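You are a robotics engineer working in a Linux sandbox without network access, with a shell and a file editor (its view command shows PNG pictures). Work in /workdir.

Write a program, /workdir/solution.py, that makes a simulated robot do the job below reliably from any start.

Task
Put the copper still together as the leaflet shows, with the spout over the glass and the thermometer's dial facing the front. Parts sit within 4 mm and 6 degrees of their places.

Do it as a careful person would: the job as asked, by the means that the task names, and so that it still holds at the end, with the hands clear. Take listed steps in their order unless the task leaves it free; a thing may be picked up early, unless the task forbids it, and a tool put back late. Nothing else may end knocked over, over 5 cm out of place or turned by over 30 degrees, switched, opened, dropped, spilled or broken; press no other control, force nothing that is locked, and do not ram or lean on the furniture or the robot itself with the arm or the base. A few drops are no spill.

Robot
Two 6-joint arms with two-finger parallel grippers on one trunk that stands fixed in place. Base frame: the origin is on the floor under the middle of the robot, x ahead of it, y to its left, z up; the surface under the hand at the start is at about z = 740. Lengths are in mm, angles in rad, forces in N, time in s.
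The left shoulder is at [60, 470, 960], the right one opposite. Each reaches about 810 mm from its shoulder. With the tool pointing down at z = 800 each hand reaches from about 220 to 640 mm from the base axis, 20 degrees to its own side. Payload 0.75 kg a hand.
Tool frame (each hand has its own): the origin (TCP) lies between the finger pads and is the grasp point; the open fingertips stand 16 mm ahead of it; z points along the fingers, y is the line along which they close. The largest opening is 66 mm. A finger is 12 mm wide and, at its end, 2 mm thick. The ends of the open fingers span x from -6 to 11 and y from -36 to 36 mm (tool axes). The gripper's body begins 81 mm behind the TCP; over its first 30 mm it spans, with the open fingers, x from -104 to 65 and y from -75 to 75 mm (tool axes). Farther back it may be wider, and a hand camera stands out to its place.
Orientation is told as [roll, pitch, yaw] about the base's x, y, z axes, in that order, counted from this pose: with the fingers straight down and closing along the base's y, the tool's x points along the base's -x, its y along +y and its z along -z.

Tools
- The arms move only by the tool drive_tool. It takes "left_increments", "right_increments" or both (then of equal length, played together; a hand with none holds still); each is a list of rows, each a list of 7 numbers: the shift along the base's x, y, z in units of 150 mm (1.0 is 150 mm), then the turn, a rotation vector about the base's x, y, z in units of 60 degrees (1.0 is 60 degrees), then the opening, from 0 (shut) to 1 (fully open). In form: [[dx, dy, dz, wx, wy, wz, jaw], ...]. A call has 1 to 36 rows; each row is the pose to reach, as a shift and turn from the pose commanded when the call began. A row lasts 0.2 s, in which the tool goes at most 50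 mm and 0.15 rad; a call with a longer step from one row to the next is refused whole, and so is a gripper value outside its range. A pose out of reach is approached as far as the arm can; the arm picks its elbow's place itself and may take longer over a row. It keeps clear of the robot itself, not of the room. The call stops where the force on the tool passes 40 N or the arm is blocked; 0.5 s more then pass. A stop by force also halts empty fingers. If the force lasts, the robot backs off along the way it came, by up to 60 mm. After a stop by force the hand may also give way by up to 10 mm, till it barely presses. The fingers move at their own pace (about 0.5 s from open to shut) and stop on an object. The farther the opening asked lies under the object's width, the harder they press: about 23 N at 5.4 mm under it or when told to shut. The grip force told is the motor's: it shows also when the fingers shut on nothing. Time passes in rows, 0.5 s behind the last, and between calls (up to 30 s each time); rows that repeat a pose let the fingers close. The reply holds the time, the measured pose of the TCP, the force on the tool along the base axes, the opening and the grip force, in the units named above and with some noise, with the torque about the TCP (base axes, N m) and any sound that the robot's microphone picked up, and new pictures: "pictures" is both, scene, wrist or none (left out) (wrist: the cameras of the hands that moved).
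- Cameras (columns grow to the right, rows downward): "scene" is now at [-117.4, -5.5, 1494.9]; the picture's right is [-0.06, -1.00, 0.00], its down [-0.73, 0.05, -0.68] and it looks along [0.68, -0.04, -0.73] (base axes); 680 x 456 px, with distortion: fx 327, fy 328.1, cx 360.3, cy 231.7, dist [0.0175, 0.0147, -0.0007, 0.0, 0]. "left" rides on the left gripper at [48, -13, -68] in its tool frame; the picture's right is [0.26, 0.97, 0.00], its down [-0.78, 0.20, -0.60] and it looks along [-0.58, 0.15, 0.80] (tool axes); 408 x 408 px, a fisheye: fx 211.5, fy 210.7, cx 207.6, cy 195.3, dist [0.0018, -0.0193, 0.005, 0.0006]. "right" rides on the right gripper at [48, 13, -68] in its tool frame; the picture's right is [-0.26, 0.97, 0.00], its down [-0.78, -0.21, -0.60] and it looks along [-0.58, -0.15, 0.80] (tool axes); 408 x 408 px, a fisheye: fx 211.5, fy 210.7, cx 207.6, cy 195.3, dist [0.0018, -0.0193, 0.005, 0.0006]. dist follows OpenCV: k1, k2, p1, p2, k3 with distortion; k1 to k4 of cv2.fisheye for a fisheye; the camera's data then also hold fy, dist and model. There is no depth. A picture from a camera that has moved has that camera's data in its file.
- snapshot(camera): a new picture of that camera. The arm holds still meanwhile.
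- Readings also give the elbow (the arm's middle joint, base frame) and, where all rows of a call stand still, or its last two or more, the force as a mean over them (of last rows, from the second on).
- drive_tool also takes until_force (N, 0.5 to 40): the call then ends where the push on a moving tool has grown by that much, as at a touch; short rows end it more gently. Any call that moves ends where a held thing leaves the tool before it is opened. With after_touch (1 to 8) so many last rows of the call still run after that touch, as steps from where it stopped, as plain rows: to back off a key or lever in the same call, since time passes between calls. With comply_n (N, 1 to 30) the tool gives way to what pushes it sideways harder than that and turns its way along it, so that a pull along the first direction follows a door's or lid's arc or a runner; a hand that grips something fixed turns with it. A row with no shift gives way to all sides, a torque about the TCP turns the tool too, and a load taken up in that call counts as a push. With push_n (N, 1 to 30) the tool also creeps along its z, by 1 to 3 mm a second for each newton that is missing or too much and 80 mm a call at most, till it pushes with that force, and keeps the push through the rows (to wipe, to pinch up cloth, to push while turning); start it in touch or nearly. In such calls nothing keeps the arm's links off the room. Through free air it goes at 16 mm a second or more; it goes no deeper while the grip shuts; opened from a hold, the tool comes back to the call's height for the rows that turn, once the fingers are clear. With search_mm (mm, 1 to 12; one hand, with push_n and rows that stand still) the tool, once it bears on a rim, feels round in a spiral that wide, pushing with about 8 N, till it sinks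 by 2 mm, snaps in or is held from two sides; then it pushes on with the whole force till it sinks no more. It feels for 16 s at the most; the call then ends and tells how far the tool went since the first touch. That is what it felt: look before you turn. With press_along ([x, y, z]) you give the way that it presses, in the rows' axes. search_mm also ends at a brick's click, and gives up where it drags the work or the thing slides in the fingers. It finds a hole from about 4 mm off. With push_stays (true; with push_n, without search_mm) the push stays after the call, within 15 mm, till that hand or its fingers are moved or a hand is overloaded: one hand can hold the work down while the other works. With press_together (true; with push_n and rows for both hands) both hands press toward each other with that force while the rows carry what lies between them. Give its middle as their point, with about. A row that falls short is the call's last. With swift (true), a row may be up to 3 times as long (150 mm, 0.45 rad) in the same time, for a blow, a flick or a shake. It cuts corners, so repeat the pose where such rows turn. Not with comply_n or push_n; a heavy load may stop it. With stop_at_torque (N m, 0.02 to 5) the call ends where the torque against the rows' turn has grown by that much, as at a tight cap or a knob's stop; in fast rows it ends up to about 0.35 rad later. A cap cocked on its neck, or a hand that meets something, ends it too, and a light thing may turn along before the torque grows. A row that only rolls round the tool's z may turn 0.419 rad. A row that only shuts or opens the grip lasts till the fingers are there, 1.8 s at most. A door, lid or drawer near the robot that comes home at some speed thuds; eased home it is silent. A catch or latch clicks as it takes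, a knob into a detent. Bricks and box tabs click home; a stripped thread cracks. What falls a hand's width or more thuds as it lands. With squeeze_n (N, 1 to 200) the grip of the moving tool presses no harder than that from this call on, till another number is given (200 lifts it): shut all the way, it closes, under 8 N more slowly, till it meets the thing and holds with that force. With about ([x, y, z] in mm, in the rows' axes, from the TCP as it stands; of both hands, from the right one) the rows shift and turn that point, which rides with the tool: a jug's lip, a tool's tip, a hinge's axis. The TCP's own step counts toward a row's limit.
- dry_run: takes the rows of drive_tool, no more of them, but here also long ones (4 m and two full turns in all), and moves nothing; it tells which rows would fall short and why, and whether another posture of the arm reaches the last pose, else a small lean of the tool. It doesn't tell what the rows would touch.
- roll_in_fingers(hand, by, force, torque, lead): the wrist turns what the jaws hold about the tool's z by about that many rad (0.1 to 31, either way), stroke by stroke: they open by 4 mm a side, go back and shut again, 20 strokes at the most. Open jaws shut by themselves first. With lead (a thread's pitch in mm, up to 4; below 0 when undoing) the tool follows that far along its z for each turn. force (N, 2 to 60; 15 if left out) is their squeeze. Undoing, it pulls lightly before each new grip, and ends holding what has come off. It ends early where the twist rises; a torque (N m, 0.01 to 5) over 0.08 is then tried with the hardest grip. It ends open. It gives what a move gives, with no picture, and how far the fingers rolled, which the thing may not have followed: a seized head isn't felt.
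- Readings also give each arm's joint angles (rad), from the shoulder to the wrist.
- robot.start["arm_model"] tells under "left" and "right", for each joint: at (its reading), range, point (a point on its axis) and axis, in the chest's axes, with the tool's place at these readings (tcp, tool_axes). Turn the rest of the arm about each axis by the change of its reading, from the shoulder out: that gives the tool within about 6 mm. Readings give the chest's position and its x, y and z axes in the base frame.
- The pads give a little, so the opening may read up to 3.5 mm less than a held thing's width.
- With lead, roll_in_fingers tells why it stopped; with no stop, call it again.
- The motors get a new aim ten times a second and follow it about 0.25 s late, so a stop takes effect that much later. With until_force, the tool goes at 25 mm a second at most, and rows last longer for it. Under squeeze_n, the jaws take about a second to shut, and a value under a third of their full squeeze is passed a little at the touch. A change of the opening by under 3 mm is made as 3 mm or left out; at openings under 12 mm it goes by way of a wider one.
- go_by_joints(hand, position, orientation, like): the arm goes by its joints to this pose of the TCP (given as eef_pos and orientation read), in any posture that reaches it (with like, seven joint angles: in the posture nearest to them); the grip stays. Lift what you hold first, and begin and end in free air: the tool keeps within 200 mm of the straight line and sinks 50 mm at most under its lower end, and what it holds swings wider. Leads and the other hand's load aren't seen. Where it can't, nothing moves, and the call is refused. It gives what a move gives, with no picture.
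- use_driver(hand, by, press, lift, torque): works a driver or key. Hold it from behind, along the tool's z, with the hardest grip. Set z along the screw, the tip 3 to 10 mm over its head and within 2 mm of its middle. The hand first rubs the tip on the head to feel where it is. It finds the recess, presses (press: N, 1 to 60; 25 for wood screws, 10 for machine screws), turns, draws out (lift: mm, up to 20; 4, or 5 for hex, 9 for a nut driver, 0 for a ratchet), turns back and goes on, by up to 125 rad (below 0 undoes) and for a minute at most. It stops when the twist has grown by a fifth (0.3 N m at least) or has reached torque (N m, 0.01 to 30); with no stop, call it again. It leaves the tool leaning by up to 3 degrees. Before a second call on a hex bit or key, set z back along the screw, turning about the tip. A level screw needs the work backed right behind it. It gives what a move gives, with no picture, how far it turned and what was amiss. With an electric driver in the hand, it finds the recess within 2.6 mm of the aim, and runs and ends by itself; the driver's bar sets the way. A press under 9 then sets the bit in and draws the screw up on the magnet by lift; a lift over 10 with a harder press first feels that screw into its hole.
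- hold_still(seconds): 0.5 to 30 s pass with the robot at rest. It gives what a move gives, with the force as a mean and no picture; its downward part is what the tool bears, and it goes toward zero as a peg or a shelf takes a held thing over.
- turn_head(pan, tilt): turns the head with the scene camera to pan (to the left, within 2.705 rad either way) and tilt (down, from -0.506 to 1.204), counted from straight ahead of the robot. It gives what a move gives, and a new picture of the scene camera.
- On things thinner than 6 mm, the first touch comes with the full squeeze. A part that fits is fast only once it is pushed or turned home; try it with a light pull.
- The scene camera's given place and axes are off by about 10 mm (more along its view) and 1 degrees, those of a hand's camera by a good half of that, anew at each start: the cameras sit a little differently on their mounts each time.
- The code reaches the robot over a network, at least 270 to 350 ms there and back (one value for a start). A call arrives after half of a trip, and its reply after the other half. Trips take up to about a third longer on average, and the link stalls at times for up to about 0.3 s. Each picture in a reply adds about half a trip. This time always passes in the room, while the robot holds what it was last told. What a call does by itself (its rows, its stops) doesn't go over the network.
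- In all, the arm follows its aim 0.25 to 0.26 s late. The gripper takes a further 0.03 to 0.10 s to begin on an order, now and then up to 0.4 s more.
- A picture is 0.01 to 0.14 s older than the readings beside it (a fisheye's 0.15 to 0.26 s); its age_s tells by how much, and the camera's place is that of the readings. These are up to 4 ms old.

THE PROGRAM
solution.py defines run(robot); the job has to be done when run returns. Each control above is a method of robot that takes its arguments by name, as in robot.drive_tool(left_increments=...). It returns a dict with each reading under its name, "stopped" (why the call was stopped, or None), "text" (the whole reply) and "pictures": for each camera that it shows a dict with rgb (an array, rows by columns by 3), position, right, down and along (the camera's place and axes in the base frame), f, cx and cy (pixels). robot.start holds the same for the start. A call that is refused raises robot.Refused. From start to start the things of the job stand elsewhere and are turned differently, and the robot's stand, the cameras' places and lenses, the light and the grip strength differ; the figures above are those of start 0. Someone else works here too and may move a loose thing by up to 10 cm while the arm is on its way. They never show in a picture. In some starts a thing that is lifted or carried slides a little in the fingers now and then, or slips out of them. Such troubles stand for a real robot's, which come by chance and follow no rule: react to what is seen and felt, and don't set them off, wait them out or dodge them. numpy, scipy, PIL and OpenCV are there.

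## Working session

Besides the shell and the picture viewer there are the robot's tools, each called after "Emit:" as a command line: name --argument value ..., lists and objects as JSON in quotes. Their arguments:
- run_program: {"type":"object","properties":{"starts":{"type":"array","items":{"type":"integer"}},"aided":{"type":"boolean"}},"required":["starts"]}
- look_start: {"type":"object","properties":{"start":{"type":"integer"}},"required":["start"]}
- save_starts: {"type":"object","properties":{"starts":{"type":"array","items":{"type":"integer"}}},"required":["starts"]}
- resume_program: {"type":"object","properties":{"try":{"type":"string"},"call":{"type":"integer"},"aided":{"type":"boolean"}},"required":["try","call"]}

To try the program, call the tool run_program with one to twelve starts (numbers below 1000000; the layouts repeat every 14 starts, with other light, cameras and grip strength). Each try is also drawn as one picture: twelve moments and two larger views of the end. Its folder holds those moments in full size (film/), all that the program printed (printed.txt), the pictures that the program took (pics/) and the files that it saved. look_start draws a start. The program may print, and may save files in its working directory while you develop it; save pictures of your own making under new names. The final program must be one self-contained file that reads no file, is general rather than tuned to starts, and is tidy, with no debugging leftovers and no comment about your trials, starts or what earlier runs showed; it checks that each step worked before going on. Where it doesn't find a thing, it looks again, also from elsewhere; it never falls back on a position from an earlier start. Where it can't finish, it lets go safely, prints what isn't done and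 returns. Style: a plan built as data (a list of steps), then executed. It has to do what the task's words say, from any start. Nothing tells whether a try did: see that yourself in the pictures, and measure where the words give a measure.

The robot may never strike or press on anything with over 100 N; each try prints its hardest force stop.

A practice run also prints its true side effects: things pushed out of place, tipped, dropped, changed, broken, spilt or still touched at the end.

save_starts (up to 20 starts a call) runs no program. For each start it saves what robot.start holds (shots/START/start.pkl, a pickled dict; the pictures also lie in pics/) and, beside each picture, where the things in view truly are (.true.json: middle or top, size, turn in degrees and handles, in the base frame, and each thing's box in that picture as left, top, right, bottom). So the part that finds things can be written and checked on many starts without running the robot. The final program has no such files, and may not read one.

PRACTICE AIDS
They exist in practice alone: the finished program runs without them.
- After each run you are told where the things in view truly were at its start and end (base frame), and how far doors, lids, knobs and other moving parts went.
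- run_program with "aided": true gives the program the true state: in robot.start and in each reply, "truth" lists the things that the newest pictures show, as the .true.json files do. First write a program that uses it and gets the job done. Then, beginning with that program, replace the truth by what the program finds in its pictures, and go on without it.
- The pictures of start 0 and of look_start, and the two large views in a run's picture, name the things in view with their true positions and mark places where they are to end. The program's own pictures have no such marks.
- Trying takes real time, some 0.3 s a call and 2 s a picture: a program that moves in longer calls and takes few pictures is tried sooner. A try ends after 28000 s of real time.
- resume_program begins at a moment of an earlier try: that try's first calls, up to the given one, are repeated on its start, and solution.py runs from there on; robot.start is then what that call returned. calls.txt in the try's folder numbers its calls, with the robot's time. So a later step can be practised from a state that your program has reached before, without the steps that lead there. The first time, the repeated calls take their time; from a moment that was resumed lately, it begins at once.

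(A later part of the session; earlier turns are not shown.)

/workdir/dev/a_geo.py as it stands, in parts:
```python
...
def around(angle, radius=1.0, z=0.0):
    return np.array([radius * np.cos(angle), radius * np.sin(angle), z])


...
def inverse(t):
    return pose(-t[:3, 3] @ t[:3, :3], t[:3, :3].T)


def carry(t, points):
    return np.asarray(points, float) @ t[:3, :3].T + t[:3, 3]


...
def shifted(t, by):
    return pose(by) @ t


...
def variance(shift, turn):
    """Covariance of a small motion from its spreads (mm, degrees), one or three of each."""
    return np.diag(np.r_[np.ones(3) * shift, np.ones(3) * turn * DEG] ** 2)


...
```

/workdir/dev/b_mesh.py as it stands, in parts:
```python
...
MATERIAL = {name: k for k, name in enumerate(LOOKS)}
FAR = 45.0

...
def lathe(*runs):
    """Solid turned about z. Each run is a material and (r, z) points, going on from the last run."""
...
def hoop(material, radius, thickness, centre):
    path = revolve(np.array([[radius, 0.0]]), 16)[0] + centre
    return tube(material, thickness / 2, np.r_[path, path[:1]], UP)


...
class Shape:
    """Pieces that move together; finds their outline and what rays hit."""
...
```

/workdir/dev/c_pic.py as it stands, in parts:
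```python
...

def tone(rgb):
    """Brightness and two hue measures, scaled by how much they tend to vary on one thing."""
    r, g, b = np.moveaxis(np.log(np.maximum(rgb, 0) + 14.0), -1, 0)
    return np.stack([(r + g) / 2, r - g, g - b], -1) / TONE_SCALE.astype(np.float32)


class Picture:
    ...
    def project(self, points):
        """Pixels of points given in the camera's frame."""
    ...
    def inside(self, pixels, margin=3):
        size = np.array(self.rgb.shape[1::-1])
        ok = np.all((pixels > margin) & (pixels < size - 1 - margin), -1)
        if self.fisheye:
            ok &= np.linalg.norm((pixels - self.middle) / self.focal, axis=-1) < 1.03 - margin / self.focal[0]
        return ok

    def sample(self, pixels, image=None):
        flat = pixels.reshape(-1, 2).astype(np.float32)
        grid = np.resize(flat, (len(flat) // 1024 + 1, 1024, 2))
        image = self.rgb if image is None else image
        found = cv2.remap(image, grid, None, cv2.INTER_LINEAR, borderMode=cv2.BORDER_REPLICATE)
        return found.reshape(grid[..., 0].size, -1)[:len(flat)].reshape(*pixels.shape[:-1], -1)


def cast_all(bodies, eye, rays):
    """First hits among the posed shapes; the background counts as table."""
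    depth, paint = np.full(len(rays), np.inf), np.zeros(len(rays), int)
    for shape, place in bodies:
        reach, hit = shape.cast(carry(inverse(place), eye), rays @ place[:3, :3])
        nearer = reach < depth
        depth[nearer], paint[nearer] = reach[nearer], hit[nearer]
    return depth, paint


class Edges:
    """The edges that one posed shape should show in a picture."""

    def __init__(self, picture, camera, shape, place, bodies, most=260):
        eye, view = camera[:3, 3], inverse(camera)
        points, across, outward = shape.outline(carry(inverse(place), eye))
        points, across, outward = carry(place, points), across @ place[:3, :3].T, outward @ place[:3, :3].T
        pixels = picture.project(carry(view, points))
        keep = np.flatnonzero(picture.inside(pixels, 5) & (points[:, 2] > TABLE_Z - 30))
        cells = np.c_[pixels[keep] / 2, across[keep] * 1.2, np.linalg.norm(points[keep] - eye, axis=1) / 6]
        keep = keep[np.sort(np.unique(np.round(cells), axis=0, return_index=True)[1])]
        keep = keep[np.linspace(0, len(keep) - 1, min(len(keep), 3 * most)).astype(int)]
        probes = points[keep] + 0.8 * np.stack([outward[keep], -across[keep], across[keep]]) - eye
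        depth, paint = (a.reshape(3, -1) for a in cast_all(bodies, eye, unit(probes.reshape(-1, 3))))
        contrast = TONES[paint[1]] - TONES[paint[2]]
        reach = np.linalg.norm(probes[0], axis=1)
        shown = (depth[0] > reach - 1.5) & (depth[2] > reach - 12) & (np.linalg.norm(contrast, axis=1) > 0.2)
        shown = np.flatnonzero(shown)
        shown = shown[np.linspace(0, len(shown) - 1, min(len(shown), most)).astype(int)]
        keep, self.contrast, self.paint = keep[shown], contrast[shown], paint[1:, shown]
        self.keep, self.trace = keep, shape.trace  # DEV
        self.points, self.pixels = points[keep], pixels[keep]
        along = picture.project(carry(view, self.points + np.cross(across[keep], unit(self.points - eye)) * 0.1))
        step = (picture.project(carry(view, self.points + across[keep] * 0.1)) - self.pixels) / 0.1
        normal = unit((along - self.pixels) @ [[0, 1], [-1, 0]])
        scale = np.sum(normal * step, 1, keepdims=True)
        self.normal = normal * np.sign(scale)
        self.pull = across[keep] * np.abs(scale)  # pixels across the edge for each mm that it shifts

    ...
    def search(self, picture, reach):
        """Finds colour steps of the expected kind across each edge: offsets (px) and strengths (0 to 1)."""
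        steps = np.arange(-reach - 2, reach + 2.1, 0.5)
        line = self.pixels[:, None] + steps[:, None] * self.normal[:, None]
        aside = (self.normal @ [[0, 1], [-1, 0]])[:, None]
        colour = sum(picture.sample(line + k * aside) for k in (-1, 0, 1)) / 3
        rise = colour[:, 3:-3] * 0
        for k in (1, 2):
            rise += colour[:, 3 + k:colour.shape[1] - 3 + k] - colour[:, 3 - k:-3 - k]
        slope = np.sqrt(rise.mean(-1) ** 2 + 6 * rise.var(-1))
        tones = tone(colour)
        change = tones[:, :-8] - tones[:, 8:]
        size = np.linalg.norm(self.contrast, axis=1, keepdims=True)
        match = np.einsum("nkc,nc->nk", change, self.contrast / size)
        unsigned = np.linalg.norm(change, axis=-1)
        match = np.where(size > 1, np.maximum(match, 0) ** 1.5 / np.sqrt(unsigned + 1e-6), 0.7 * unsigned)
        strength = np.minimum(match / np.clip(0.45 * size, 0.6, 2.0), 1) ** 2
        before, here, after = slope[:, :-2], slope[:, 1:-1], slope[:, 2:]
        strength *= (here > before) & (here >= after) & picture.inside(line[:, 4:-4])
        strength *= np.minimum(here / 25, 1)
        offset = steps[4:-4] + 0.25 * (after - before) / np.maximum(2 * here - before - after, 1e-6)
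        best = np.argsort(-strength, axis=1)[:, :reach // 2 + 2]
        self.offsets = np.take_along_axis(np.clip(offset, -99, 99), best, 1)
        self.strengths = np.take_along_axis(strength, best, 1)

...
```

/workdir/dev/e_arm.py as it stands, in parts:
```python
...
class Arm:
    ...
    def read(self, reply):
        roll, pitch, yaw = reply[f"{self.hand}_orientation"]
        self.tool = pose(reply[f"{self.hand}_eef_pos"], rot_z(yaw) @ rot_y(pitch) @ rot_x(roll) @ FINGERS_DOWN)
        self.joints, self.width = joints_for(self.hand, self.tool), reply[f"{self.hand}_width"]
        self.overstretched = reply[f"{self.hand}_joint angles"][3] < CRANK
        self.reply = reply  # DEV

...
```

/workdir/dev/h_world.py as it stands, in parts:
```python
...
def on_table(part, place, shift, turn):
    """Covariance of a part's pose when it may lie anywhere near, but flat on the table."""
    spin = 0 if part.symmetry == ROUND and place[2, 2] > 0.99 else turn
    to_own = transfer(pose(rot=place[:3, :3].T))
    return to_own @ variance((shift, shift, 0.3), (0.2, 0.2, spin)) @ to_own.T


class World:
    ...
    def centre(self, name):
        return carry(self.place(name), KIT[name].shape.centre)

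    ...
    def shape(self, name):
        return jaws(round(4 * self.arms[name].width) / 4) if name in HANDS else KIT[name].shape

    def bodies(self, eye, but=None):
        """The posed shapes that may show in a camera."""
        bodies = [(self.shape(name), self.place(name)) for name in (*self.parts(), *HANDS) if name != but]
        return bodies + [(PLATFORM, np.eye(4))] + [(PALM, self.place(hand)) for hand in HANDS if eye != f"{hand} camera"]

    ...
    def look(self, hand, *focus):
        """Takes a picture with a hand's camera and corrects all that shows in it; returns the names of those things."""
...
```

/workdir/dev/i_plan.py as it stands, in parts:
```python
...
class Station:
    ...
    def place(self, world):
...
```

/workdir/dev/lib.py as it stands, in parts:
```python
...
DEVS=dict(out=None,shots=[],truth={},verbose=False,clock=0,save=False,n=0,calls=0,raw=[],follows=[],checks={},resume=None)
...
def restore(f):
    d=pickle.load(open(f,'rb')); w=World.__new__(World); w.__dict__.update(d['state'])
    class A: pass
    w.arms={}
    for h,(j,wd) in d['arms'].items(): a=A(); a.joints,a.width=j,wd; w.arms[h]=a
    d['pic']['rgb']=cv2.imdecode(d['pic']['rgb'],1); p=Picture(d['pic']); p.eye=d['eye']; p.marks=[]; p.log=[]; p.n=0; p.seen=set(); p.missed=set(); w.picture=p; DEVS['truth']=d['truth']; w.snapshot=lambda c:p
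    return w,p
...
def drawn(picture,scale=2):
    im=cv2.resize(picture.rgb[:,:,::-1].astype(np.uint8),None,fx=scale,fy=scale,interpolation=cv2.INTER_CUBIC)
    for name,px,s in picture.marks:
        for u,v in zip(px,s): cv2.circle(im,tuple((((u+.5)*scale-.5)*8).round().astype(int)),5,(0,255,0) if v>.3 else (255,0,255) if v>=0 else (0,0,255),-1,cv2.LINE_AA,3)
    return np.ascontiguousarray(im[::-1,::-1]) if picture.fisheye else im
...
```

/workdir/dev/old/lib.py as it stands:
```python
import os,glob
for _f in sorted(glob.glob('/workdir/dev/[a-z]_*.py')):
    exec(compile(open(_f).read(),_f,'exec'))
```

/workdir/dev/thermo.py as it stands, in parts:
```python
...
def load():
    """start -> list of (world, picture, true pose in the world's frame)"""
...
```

```bash
cd /workdir/dev; python - <<'E'
s=open('c_pic.py').read()
s=s.replace('''        return found.reshape(grid[..., 0].size, -1)[:len(flat)].reshape(*pixels.shape[:-1], -1)
''','''        return found.reshape(grid[..., 0].size, -1)[:len(flat)].reshape(*pixels.shape[:-1], -1)

    @functools.cached_property
    def ridges(self):
        """For each of twelve directions, how far an edge across it stands out from the picture's grain (0 to 1)."""
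        tones = cv2.GaussianBlur(tone(self.rgb), (0, 0), 0.9)
        slopes = np.array([cv2.Sobel(tones, -1, 1, 0), cv2.Sobel(tones, -1, 0, 1)])
        slopes /= np.median(np.hypot(*slopes[:, 60:-60:3, 60:-60:3]), (0, 1)) + 0.01
        steep = np.array([np.linalg.norm(np.tensordot(around(a)[:2].astype(np.float32), slopes, 1), axis=-1)
                          for a in np.arange(12) * np.pi / 12])
        steep = np.maximum(steep - np.roll(steep, 6, 0), 0)
        steep = np.maximum(steep - [cv2.GaussianBlur(layer, (0, 0), 3) for layer in steep], 0)
        near = cv2.getStructuringElement(cv2.MORPH_CROSS, (3, 3))
        return np.array([cv2.GaussianBlur(cv2.dilate(layer / (layer + 2), near), (0, 0), 0.6) for layer in steep], np.float16)

    def ridge(self, pixels, normals):
        """How clearly an edge of any colour runs across these normals at these pixels."""
        layer = np.round(np.arctan2(normals[..., 1], normals[..., 0]) / np.pi * 12).astype(int) % 12
        u, v = np.moveaxis(np.clip(pixels + 0.5, 0, np.array(self.rgb.shape[1::-1]) - 1).astype(int), -1, 0)
        return self.ridges[layer, v, u].astype(np.float32)
''')
old=s[s.index("        match = np.where(size > 1,"):s.index("        offset = steps[4:-4]")]
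new='''        match = np.where(size > 1, np.maximum(match, 0) ** 1.5 / np.sqrt(unsigned + 1e-6), 0.7 * unsigned)
        before, here, after = slope[:, :-2], slope[:, 1:-1], slope[:, 2:]
        strength = np.minimum(match / np.clip(0.45 * size, 0.6, 2.0), 1) ** 2 * np.minimum(here / 25, 1)
        if self.elusive.any():
            ridge = picture.ridge(line[self.elusive, 4:-4], self.normal[self.elusive, None])
            strength[self.elusive] = np.clip((ridge - RID[0]) / RID[1], 0, 1)
        strength *= (here > before) & (here >= after) & picture.inside(line[:, 4:-4])
'''
s=s.replace(old,new)
s=s.replace('''        keep, self.contrast, self.paint = keep[shown], contrast[shown], paint[1:, shown]
''','''        keep, self.contrast, self.elusive = keep[shown], contrast[shown], np.isin(paint[1, shown], ELUSIVE)
''')
s=s.replace('''def tone(rgb):''','''RID=[.15,.35]
def tone(rgb):''')
open('c_pic.py','w').write(s)
s=open('b_mesh.py').read()
s=s.replace('''FAR = 45.0''','''ELUSIVE = [MATERIAL[name] for name in ("steel", "chrome", "glass")]  # they take on the colours round them
FAR = 45.0''')
open('b_mesh.py','w').write(s)
E
grep -n "\.paint" *.py | grep -i edge; cat > t30.py <<'E'
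from thermo import *
import lib
D=load(); rng=np.random.default_rng(0)
for lo,sc in((.15,.35),(.2,.3),(.1,.3)):
  RID[:]=lo,sc; A=[];N=[];Er=[]
  for s,v in D.items():
    row=[]
    for w,p,T,_ in v[:5 if s==38 else 7]:
        part=KIT['thermometer']; cam=w.place(p.eye); o=w.bodies(p.eye,'thermometer'); cov=on_table(part,T,2,3)+variance(1,.5)
        f=Fit(p,cam,part.shape,o,T,cov); row.append(f.support); Er.append(gap(f.place,T))
        for k in range(3):
            Q=shifted(T,around(rng.uniform(0,7),rng.uniform(30,60))); g=Fit(p,cam,part.shape,o,Q,cov)
            if g.count>40: N.append(g.support)
    A+=row
    if lo==.15: print(s,[round(float(x),2) for x in row])
  print(lo,sc,'true',(np.percentile(A,[0,5,25,50])*100),'null',np.percentile(N,[50,90,98,100])*100,'err',np.percentile(Er,[50,95],axis=0).T*[[1],[57]])
E
python t30.py
```

```text
28 [0.44, 0.48, 0.71, 0.58, 0.71, 0.67, 0.57]
30 [0.55, 0.53, 0.59, 0.69, 0.6, 0.71, 0.56]
31 [0.66, 0.61, 0.64, 0.61, 0.71, 0.7, 0.68]
32 [0.73, 0.65, 0.68, 0.62, 0.59, 0.56, 0.58]
34 [0.72, 0.51, 0.53, 0.56, 0.71, 0.54, 0.46]
35 [0.76, 0.75, 0.72, 0.69, 0.7, 0.56, 0.58]
36 [0.72, 0.78, 0.59, 0.71, 0.73, 0.8, 0.68]
37 [0.75, 0.67, 0.7, 0.56, 0.58, 0.57, 0.68]
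38 [0.82, 0.74, 0.72, 0.6, 0.68]
39 [0.64, 0.66, 0.62, 0.69, 0.72, 0.7, 0.69]
40 [0.61, 0.57, 0.61, 0.6, 0.66, 0.69, 0.55]
0.15 0.35 true [44.  52.2 58.  66.3] null [10.9 19.9 29.8 41.4] err [[1.  1.9]
 [0.7 2.6]]
0.2 0.3 true [42.8 49.6 57.1 65.2] null [10.4 21.4 28.4 48.4] err [[1.1 2. ]
 [0.8 2.6]]
0.1 0.3 true [47.8 54.  60.9 68.2] null [19.9 30.  37.3 40.8] err [[1.  1.9]
 [0.7 2.4]]
```

```bash
cd /workdir/dev; sed -i 's/^RID=\[.15,.35\]$//; s/np.clip((ridge - RID\[0\]) \/ RID\[1\], 0, 1)/np.clip((ridge - 0.15) \/ 0.35, 0, 1)/' c_pic.py; python - <<'E'
s=open('c_pic.py').read()
s=s.replace('\n\n\n\ndef tone','\n\n\ndef tone')
open('c_pic.py','w').write(s)
E
cat > t31.py <<'E'
from lib import *
import sys
DEVS['out']=sys.stdout
ims=[]
for run,ns in (('015_start33',(142,146,147,148,150,154,160,165,166)),):
    for n in ns:
        w,p=restore(f'/workdir/runs/{run}/w{n:03d}.pkl'); p.n=n; w.look(p.eye.split()[0],'glass')
        p.marks=[m for m in p.marks if m[0]=='glass']; im=drawn(p,3); c=p.project(carry(inverse(w.place(p.eye)),w.centre('glass')))
        c=(408-c)*3; h=45*211/np.linalg.norm(w.centre('glass')-w.place(p.eye)[:3,3])*3; k=150/h
        ims.append(cv2.warpAffine(im,np.array([[k,0,150-k*c[0]],[0,k,150-k*c[1]]]),(300,300),flags=cv2.INTER_AREA))
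cv2.imwrite('/workdir/pics/s.png',np.vstack([np.hstack(ims[i:i+3]) for i in (0,3,6)]))
E
python t31.py | cut -c1-170
```

```text
   #142 c0 r righ 0.82/0.4 base 0.86/0.6 buck 0.61/0.7 glas 0.45/1.1 hold 0.90/0.6 glass [-0.8 -0.9 -0. ] yaw -0.0 tilt 0.1/0
   #146 c0 r righ 0.90/0.6 base 0.35/0.1 buck 0.71/0.2 glas 0.42/0.7 glass [-0.7 -0.9  0.1] yaw -0.0 tilt 0.1/0
   #147 c0 r glas 0.41/0.9 base 0.41/0.8 buck 0.48/0.3 glass [ 0.4 -1.6  0.7] yaw 0.0 tilt 0.8/1
   #148 c0 r glas 0.42/1.8 base 0.80/1.2 glass [ 0.5 -0.7  0.3] yaw -0.0 tilt 3.3/3
   #150 c0 r glas 0.43/0.8 base 0.80/0.6 glass [-0.  -0.6  0.2] yaw -0.0 tilt 0.8/1
   #154 c0 r glas 0.63/0.7 BASE! 0.31/0.3 buck 0.50/0.8 glass [ 1.6 -1.1  1.3] yaw -0.0 tilt 0.9/0
   #160 c0 r righ 0.73/0.7 base 0.60/0.3 buck 0.59/0.4 pot 0.66/0.8 TRIV! 0.25/1.3 glas 0.42/0.8 glass [ 0.9 -1.   0.4] yaw -0.0 tilt 0.6/0
   #165 c0 r glas 0.49/2.0 base 0.52/0.5 buck 0.60/1.0 pot 0.72/0.6 TRIV! 0.32/0.5 glass [ 1.8 -1.4  0.1] yaw 0.0 tilt 0.8/2
      jump glass 0.35 2.1 -> 0.47 [ 2.7 -3.   0.1 -1.8 -0.7 -0.1]
   #166 c0 r glas 0.47/1.0 base 0.84/0.5 glass [ 0.1 -0.8 -0. ] yaw -0.0 tilt 4.1/4
```

View /workdir/pics/s.png

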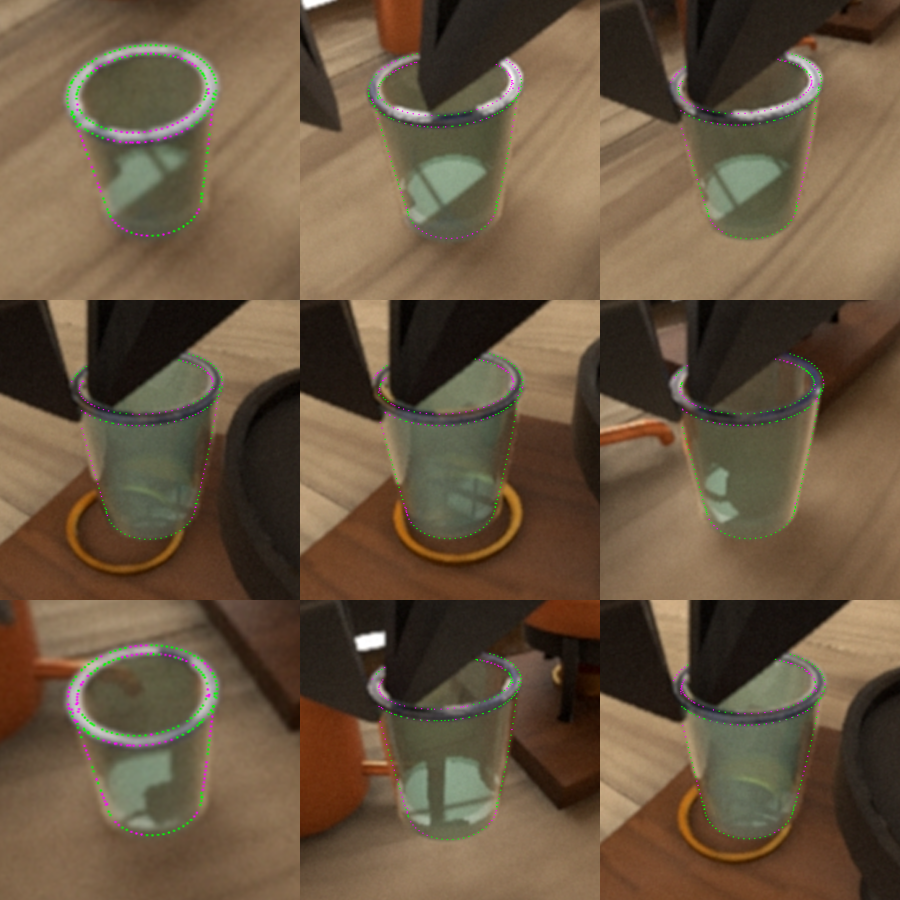

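```bash
cd /workdir/dev; sed -i 's/for name in ("steel", "chrome", "glass")\]/for name in ("steel", "chrome", "glass", "cobalt")]/' b_mesh.py; cat > t32.py <<'E'
from lib import *
import re
DEVS['out']=open('/dev/null','w')
S=[]
for d in ['015_start33','015_start29','014_start10','016_start31','016_start37','016_start39','016_start34']:
    ns=[int(m) for m in re.findall(r'#(\d+) c\d+ [lr] [^\n]*glass \[',open(f'/workdir/runs/{d}/out.txt').read())]
    for n in ns[::max(1,len(ns)//5)][:5]:
        w,p=restore(f'/workdir/runs/{d}/w{n:03d}.pkl')
        if 'glass' in w.trust and w.trust['glass']>0:
            w.look(p.eye.split()[0],'glass'); S.append((w,p))
def shape(x):
    rb,rt,zt,R,th,z=x
    return Shape(lathe(("glass", (0, 0), (rb, 0)), ("glass", (rt, zt)), ("glass", (rt-1.5, zt)),("glass", (rb-1.5, 5)), ("glass", (0, 5))),hoop("cobalt",R,th,(0,0,z)))
def score(x):
    sh=shape(x); return np.array([Fit(p,w.place(p.eye),sh,w.bodies(p.eye,'glass'),w.place('glass'),variance(.7,1)).support for w,p in S])
x=np.array([15,19.4,46,18.8,2.5,47.1]); best=score(x); print(len(S),best.mean(),best.min())
for step in (.6,.3):
  for rep in range(2):
    for k in (0,1,3,4,5):
        for sg in (1,-1):
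            y=x.copy(); y[k]+=sg*step; s=score(y)
            if s.mean()>best.mean(): x,best=y,s; break
  print(x,best.mean(),best.min())
E
time python t32.py
```

```text
14 0.7651065793101657 0.6051315645793428
[16.2 19.4 46.  18.8  3.1 47.1] 0.7704651511832882 0.5903236757077887
[16.5 19.7 46.  18.8  2.8 47.1] 0.7761802991920083 0.6406681056440147
real	0m10.743s
user	0m10.558s
sys	0m0.167s
```

```bash
cd /workdir; wc -l dev/[a-z]_*.py dev/lib.py; ls runs | tail -20
```

```text
   122 dev/a_geo.py
   232 dev/b_mesh.py
   147 dev/c_pic.py
   201 dev/d_parts.py
   160 dev/e_arm.py
   128 dev/f_track.py
   131 dev/g_find.py
   292 dev/h_world.py
   221 dev/i_plan.py
   257 dev/j_act.py
   127 dev/k_run.py
   106 dev/lib.py
  2124 total
010_start2
011_start2
012_start2
013_start2
014_start10
014_start2
014_start8
015_start29
015_start33
016_start28
016_start30
016_start31
016_start32
016_start34
016_start35
016_start36
016_start37
016_start38
016_start39
016_start40
```

```bash
cd /workdir/dev; cat a_geo.py b_mesh.py
```

```text
import functools
import itertools

import cv2
import numpy as np
from scipy.interpolate import CubicSpline
from scipy.ndimage import distance_transform_edt
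from scipy.spatial import ConvexHull
from scipy.spatial.transform import Rotation

DEG = np.pi / 180
UP = np.array([0.0, 0.0, 1.0])
TABLE_Z = 740.0
HANDS = ("left", "right")


# ---------------------------------------------------------------- rigid motions


def unit(v):
    v = np.asarray(v, float)
    return v / (np.linalg.norm(v, axis=-1, keepdims=True) + 1e-12)


def around(angle, radius=1.0, z=0.0):
    return np.array([radius * np.cos(angle), radius * np.sin(angle), z])


def rot_x(a):
    c, s = np.cos(a), np.sin(a)
    return np.array([[1, 0, 0], [0, c, -s], [0, s, c]])


def rot_y(a):
    c, s = np.cos(a), np.sin(a)
    return np.array([[c, 0, s], [0, 1, 0], [-s, 0, c]])


def rot_z(a):
    c, s = np.cos(a), np.sin(a)
    return np.array([[c, -s, 0], [s, c, 0], [0, 0, 1]])


def rot_exp(w):
    return cv2.Rodrigues(np.array(w, float))[0]


def rot_log(rot):
    return Rotation.from_matrix(rot).as_rotvec()


def pose(pos=(0, 0, 0), rot=np.eye(3)):
    t = np.eye(4)
    t[:3, :3], t[:3, 3] = rot, pos
    return t


def inverse(t):
    return pose(-t[:3, 3] @ t[:3, :3], t[:3, :3].T)


def carry(t, points):
    return np.asarray(points, float) @ t[:3, :3].T + t[:3, 3]


def twist(d):
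    return pose(d[:3], rot_exp(d[3:]))


def untwist(t):
    return np.r_[t[:3, 3], rot_log(t[:3, :3])]


def shifted(t, by):
    return pose(by) @ t


def swivelled(t, angle):
    return pose(t[:3, 3], rot_z(angle) @ t[:3, :3])


def heading(t):
    return np.arctan2(t[1, 0], t[0, 0])


def wrap(a, period=2 * np.pi):
    return (a + period / 2) % period - period / 2


def gap(a, b):
    """Distance and angle between two poses."""
    cos = (np.sum(a[:3, :3] * b[:3, :3]) - 1) / 2
    return np.linalg.norm(a[:3, 3] - b[:3, 3]), np.arccos(np.clip(cos, -1, 1))


def blend(a, b, share):
    turn = rot_exp(share * rot_log(b[:3, :3] @ a[:3, :3].T))
    return pose(a[:3, 3] + share * (b[:3, 3] - a[:3, 3]), turn @ a[:3, :3])


def transfer(t):
    """Matrix that takes a small motion told in the frame `t` to the frame that holds it."""
    m = np.zeros((6, 6))
    m[:3, :3] = m[3:, 3:] = t[:3, :3]
    m[:3, 3:] = np.cross(t[:3, 3], t[:3, :3].T).T
    return m


def variance(shift, turn):
    """Covariance of a small motion from its spreads (mm, degrees), one or three of each."""
    return np.diag(np.r_[np.ones(3) * shift, np.ones(3) * turn * DEG] ** 2)


def thin_out(points, step):
    """Indices of the first point in each cube of that size."""
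    cells = np.floor(points / step).astype(np.int64) @ [1, 1 << 20, 1 << 40]
    return np.sort(np.unique(cells, return_index=True)[1])


def carry_all(poses, points):
    """The points as each of many poses carries them."""
    return points @ poses[:, :3, :3].transpose(0, 2, 1) + poses[:, None, :3, 3]

# ---------------------------------------------------------------- surface models

# How each material's tone (brightness and two hue measures) differs from the table's, and its spread.
LOOKS = {
    "table": ((0.0, 0.0, 0.0), (0.16, 0.025, 0.03)),
    "shadow": ((-0.4, 0.02, 0.02), (0.25, 0.035, 0.04)),
    "copper": ((-0.25, 0.45, 0.39), (0.33, 0.11, 0.12)),
    "hollow": ((-1.2, 0.78, 0.23), (0.45, 0.25, 0.2)),
    "brass": ((-0.25, 0.23, 0.66), (0.42, 0.12, 0.16)),
    "iron": ((-1.0, -0.04, -0.1), (0.28, 0.06, 0.07)),
    "pit": ((-1.45, 0.15, 0.1), (0.3, 0.3, 0.25)),
    "walnut": ((-0.48, 0.22, 0.13), (0.15, 0.06, 0.09)),
    "pine": ((-0.03, 0.11, 0.23), (0.16, 0.035, 0.045)),
    "steel": ((0.1, -0.04, -0.07), (0.28, 0.05, 0.06)),
    "chrome": ((-0.1, -0.03, -0.06), (0.3, 0.05, 0.06)),
    "glass": ((-0.25, -0.17, -0.01), (0.14, 0.05, 0.05)),
    "cobalt": ((-0.5, -0.35, -0.25), (0.25, 0.15, 0.18)),
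    "paper": ((0.42, -0.1, -0.12), (0.16, 0.04, 0.04)),
    "robot": ((-1.05, -0.04, -0.08), (0.3, 0.05, 0.06)),
}
MATERIAL = {name: k for k, name in enumerate(LOOKS)}
ELUSIVE = [MATERIAL[name] for name in ("steel", "chrome", "glass", "cobalt")]  # they take on the colours round them
FAR = 45.0


class Piece:
    """A solid: fine grid for its smooth outline, crease samples, coarse triangles for rays."""

    def __init__(self):
        self.points, self.normals = np.zeros((0, 3)), np.zeros((0, 3))
        self.links = np.zeros((0, 2), int)
        self.creases = np.zeros((0, 3, 3))  # point, tangent, outward direction
        self.faces, self.paint = np.zeros((0, 3, 3)), np.zeros(0, int)

    def add_grid(self, points, normals):
        index = len(self.points) + np.arange(points[..., 0].size).reshape(points.shape[:2])
        around = np.c_[index.ravel(), np.roll(index, 1, 1).ravel()]
        self.links = np.r_[self.links, around, np.c_[index[:-1].ravel(), index[1:].ravel()]]
        self.points = np.r_[self.points, points.reshape(-1, 3)]
        self.normals = np.r_[self.normals, normals.reshape(-1, 3)]

    def add_faces(self, faces, material):
        self.faces = np.r_[self.faces, faces]
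        self.paint = np.r_[self.paint, np.full(len(faces), MATERIAL[material])]

    def add_skin(self, grid, material):
        on = np.roll(grid, -1, 1)
        for corners in ((grid[:-1], on[:-1], on[1:]), (grid[:-1], on[1:], grid[1:])):
            self.add_faces(np.stack(corners, 2).reshape(-1, 3, 3), material)

    def add_crease(self, points, tangents, outward):
        self.creases = np.r_[self.creases, np.stack(np.broadcast_arrays(points, tangents, outward), 1)]

    def at(self, t):
        self.points, self.faces = carry(t, self.points), carry(t, self.faces)
        self.normals, self.creases = self.normals @ t[:3, :3].T, self.creases @ t[:3, :3].T
        self.creases[:, 0] += t[:3, 3]
        return self


def resample(points, step):
    """Points and unit tangents along the smooth curve through the given points."""
    points = np.array(points, float)
    along = np.r_[0, np.cumsum(np.linalg.norm(np.diff(points, axis=0), axis=1))]
    curve = CubicSpline(along, points)
    at = np.linspace(0, along[-1], int(along[-1] / step + 0.37) + 2)
    return curve(at), unit(curve(at, 1))


def revolve(profile, count):
    a = np.arange(count) * 2 * np.pi / count
    r, z = profile[:, :1], profile[:, 1:]
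    return np.stack(np.broadcast_arrays(r * np.cos(a), r * np.sin(a), z), -1)


def lathe(*runs):
    """Solid turned about z. Each run is a material and (r, z) points, going on from the last run."""
    piece, last, last_normal = Piece(), [], None
    reach = max(r for run in runs for r, _ in run[1:])
    sides = 12 if reach < 5.2 else 20 if reach < 15.2 else 32
    for material, *points in runs:
        points = last + points
        line, tangent = resample(points, 2.0)
        normal = np.c_[tangent[:, 1], -tangent[:, 0]]
        if np.ptp(line[:, 1]) > 0:
            piece.add_grid(revolve(line, 3 * sides), revolve(normal, 3 * sides))
        if last:
            count = int(3 * line[0, 0] + 12.37)
            outward = revolve(unit(normal[:1] + last_normal), count)[0]
            spokes = revolve(np.array([[1.0, 0.0]]), count)[0]
            piece.add_crease(revolve(line[:1], count)[0], np.cross(UP, spokes), outward)
        coarse = resample(points, 6.0)[0] if len(points) > 2 else np.array(points, float)
        piece.add_skin(revolve(coarse, sides), material)
        last, last_normal = points[-1:], normal[-1]
    return piece


def tube(material, radius, path, side=(0, 1, 0)):
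    """Round bar along a flat curve whose plane is square to `side`."""
    piece = Piece()
    for step, count in ((1.5, 24), (5.0, 10)):
        line, tangent = resample(path, step)
        a = (np.arange(count) * 2 * np.pi / count)[:, None]
        normal = np.cos(a) * unit(side) + np.sin(a) * np.cross(tangent, unit(side))[:, None]
        if count > 10:
            piece.add_grid(line[:, None] + radius * normal, normal)
        else:
            piece.add_skin(line[:, None] + radius * normal, material)
    return piece


def rod(material, radius, low, high):
    return lathe((material, (0, low), (radius, low)), (material, (radius, high)), (material, (0, high)))


def socket(radius, mouth, low, top):
    return lathe(("brass", (0, low), (radius, low)), ("brass", (radius, top)), ("brass", (mouth, top)),
                 ("pit", (mouth, top - 12)), ("pit", (0, top - 12)))


def rounded(corners, radius):
    """Points along a line through the corners, bent round each of them."""
    corners, share = np.array(corners, float), np.linspace(0, 1, 5)[:, None]
    path = [corners[0]]
    for a, b, c in zip(corners, corners[1:], corners[2:]):
        bend = b + radius * ((1 - share) ** 2 * unit(a - b) + share ** 2 * unit(c - b))
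        path += [*np.linspace(path[-1], bend[0], 5)[1:-1], *bend]
    return path + [*np.linspace(path[-1], corners[-1], 5)[1:]]


def hoop(material, radius, thickness, centre):
    path = revolve(np.array([[radius, 0.0]]), 16)[0] + centre
    return tube(material, thickness / 2, np.r_[path, path[:1]], UP)


def block(material, corners):
    """Convex solid with the given corners."""
    piece, hull = Piece(), ConvexHull(corners)
    faces, normals = hull.points[hull.simplices], hull.equations[:, :3]
    flipped = np.sum(np.cross(faces[:, 1] - faces[:, 0], faces[:, 2] - faces[:, 0]) * normals, 1) < 0
    piece.add_faces(np.where(flipped[:, None, None], faces[:, ::-1], faces), material)
    edges = {tuple(sorted(np.delete(hull.simplices[f], k))): normals[f] + normals[g]
             for f, others in enumerate(hull.neighbors) for k, g in enumerate(others)
             if normals[f] @ normals[g] < 0.95}
    for ends in sorted(edges):
        a, b = hull.points[list(ends)]
        share = np.linspace(0, 1, int(np.linalg.norm(b - a) / 1.5 + 3.37))[1:-1, None]
        piece.add_crease(a + share * (b - a), unit(b - a), unit(edges[ends]))
    return piece


def box(material, *spans):
    return block(material, list(itertools.product(*spans)))


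class Shape:
    """Pieces that move together; finds their outline and what rays hit."""

    def __init__(self, *pieces):
        starts = np.cumsum([0] + [len(p.points) for p in pieces])
        self.links = np.concatenate([p.links + s for p, s in zip(pieces, starts)])
        self.points, self.normals, self.creases, self.faces, self.paint = (
            np.concatenate([getattr(p, key) for p in pieces])
            for key in ("points", "normals", "creases", "faces", "paint"))
        corners = self.faces.reshape(-1, 3)
        self.centre = (corners.min(0) + corners.max(0)) / 2
        self.radius = np.linalg.norm(corners - self.centre, axis=1).max()

    def cloud(self, step):
        """Points spread over the surface, about `step` apart, and their materials."""
        counts = np.ceil(1.5 * np.linalg.norm(self.faces - np.roll(self.faces, 1, 1), axis=2).max(1) / step)
        points, paint = [], []
        for n in np.unique(counts).astype(int):
            weights = np.array([(i, j, n - i - j) for i in range(n + 1) for j in range(n + 1 - i)]) / n
            points.append((weights @ self.faces[counts == n]).reshape(-1, 3))
            paint.append(np.repeat(self.paint[counts == n], len(weights)))
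        points, paint = np.concatenate(points), np.concatenate(paint)
        keep = thin_out(points, step)
        return points[keep], paint[keep]

    def field(self):
        """A grid that holds the nearest point of the surface for each cell."""
        cell = np.clip(self.radius / 60, 1.5, 6.0)
        points = self.cloud(0.7 * cell)[0].astype(np.float32)
        corner = points.min(0) - FAR
        owner = np.full(np.ceil((points.max(0) + FAR - corner) / cell).astype(int) + 1, -1, np.int32)
        owner[tuple(np.round((points - corner) / cell).astype(int).T)] = np.arange(len(points))
        return corner, cell, points, owner[tuple(distance_transform_edt(owner < 0, None, False, True))]

    def distance(self, points):
        corner, cell, surface, owner = self.field
        index = np.moveaxis((points - corner) / cell + 0.5, -1, 0).astype(np.int32)
        apart = points - surface[owner.ravel()[np.ravel_multi_index(index, owner.shape, mode="clip")]]
        return np.sqrt(np.einsum("...k,...k", apart, apart))

    def outline(self, eye):
        """Points that may show as edges from `eye`, their directions across the edge, and outward."""
        facing = np.sum((eye - self.points) * self.normals, 1)
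        a, b = self.links[(facing[self.links] > 0).sum(1) == 1].T
        share = (facing[a] / (facing[a] - facing[b]))[:, None]
        points = self.points[a] + share * (self.points[b] - self.points[a])
        normals = unit(self.normals[a] + share * (self.normals[b] - self.normals[a]))
        crease, tangent, outward = self.creases.transpose(1, 0, 2)
        across = unit(np.cross(tangent, crease - eye))
        across *= np.sign(np.sum(across * outward, 1, keepdims=True) + 1e-9)
        self.trace = (a, b, share)  # DEV
        return np.r_[points, crease], np.r_[normals, across], np.r_[normals, outward]

    def cast(self, eye, rays):
        """Distance to the first hit of each unit ray from `eye`, and the material there."""
        depth, paint = np.full(len(rays), np.inf), np.zeros(len(rays), int)
        to_centre = self.centre - eye
        slack = to_centre @ to_centre - self.radius ** 2
        near = np.flatnonzero(rays @ to_centre > (np.sqrt(slack) if slack > 0 else -np.inf))
        if not len(near):
            return depth, paint
        a, b, c = (self.faces - eye).transpose(1, 0, 2)
        walls = np.stack([np.cross(b, a), np.cross(c, b), np.cross(a, c)])
        volume = np.sum(walls[0] * c, 1)
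        front = np.flatnonzero(volume > 1e-6)
        sides = walls[:, front].transpose(0, 2, 1).astype(np.float32)
        for rows in np.array_split(near, len(near) // 256 + 1):
            batch = rays[rows].astype(np.float32)
            ray, face = np.nonzero((batch @ sides[0] >= 0) & (batch @ sides[1] >= 0) & (batch @ sides[2] >= 0))
            ray, face = rows[ray], front[face]
            reach = volume[face] / (np.sum(walls[:, face].sum(0) * rays[ray], 1) + 1e-12)
            order = np.argsort(-reach)
            depth[ray[order]], paint[ray[order]] = reach[order], self.paint[face[order]]
        return depth, paint
```

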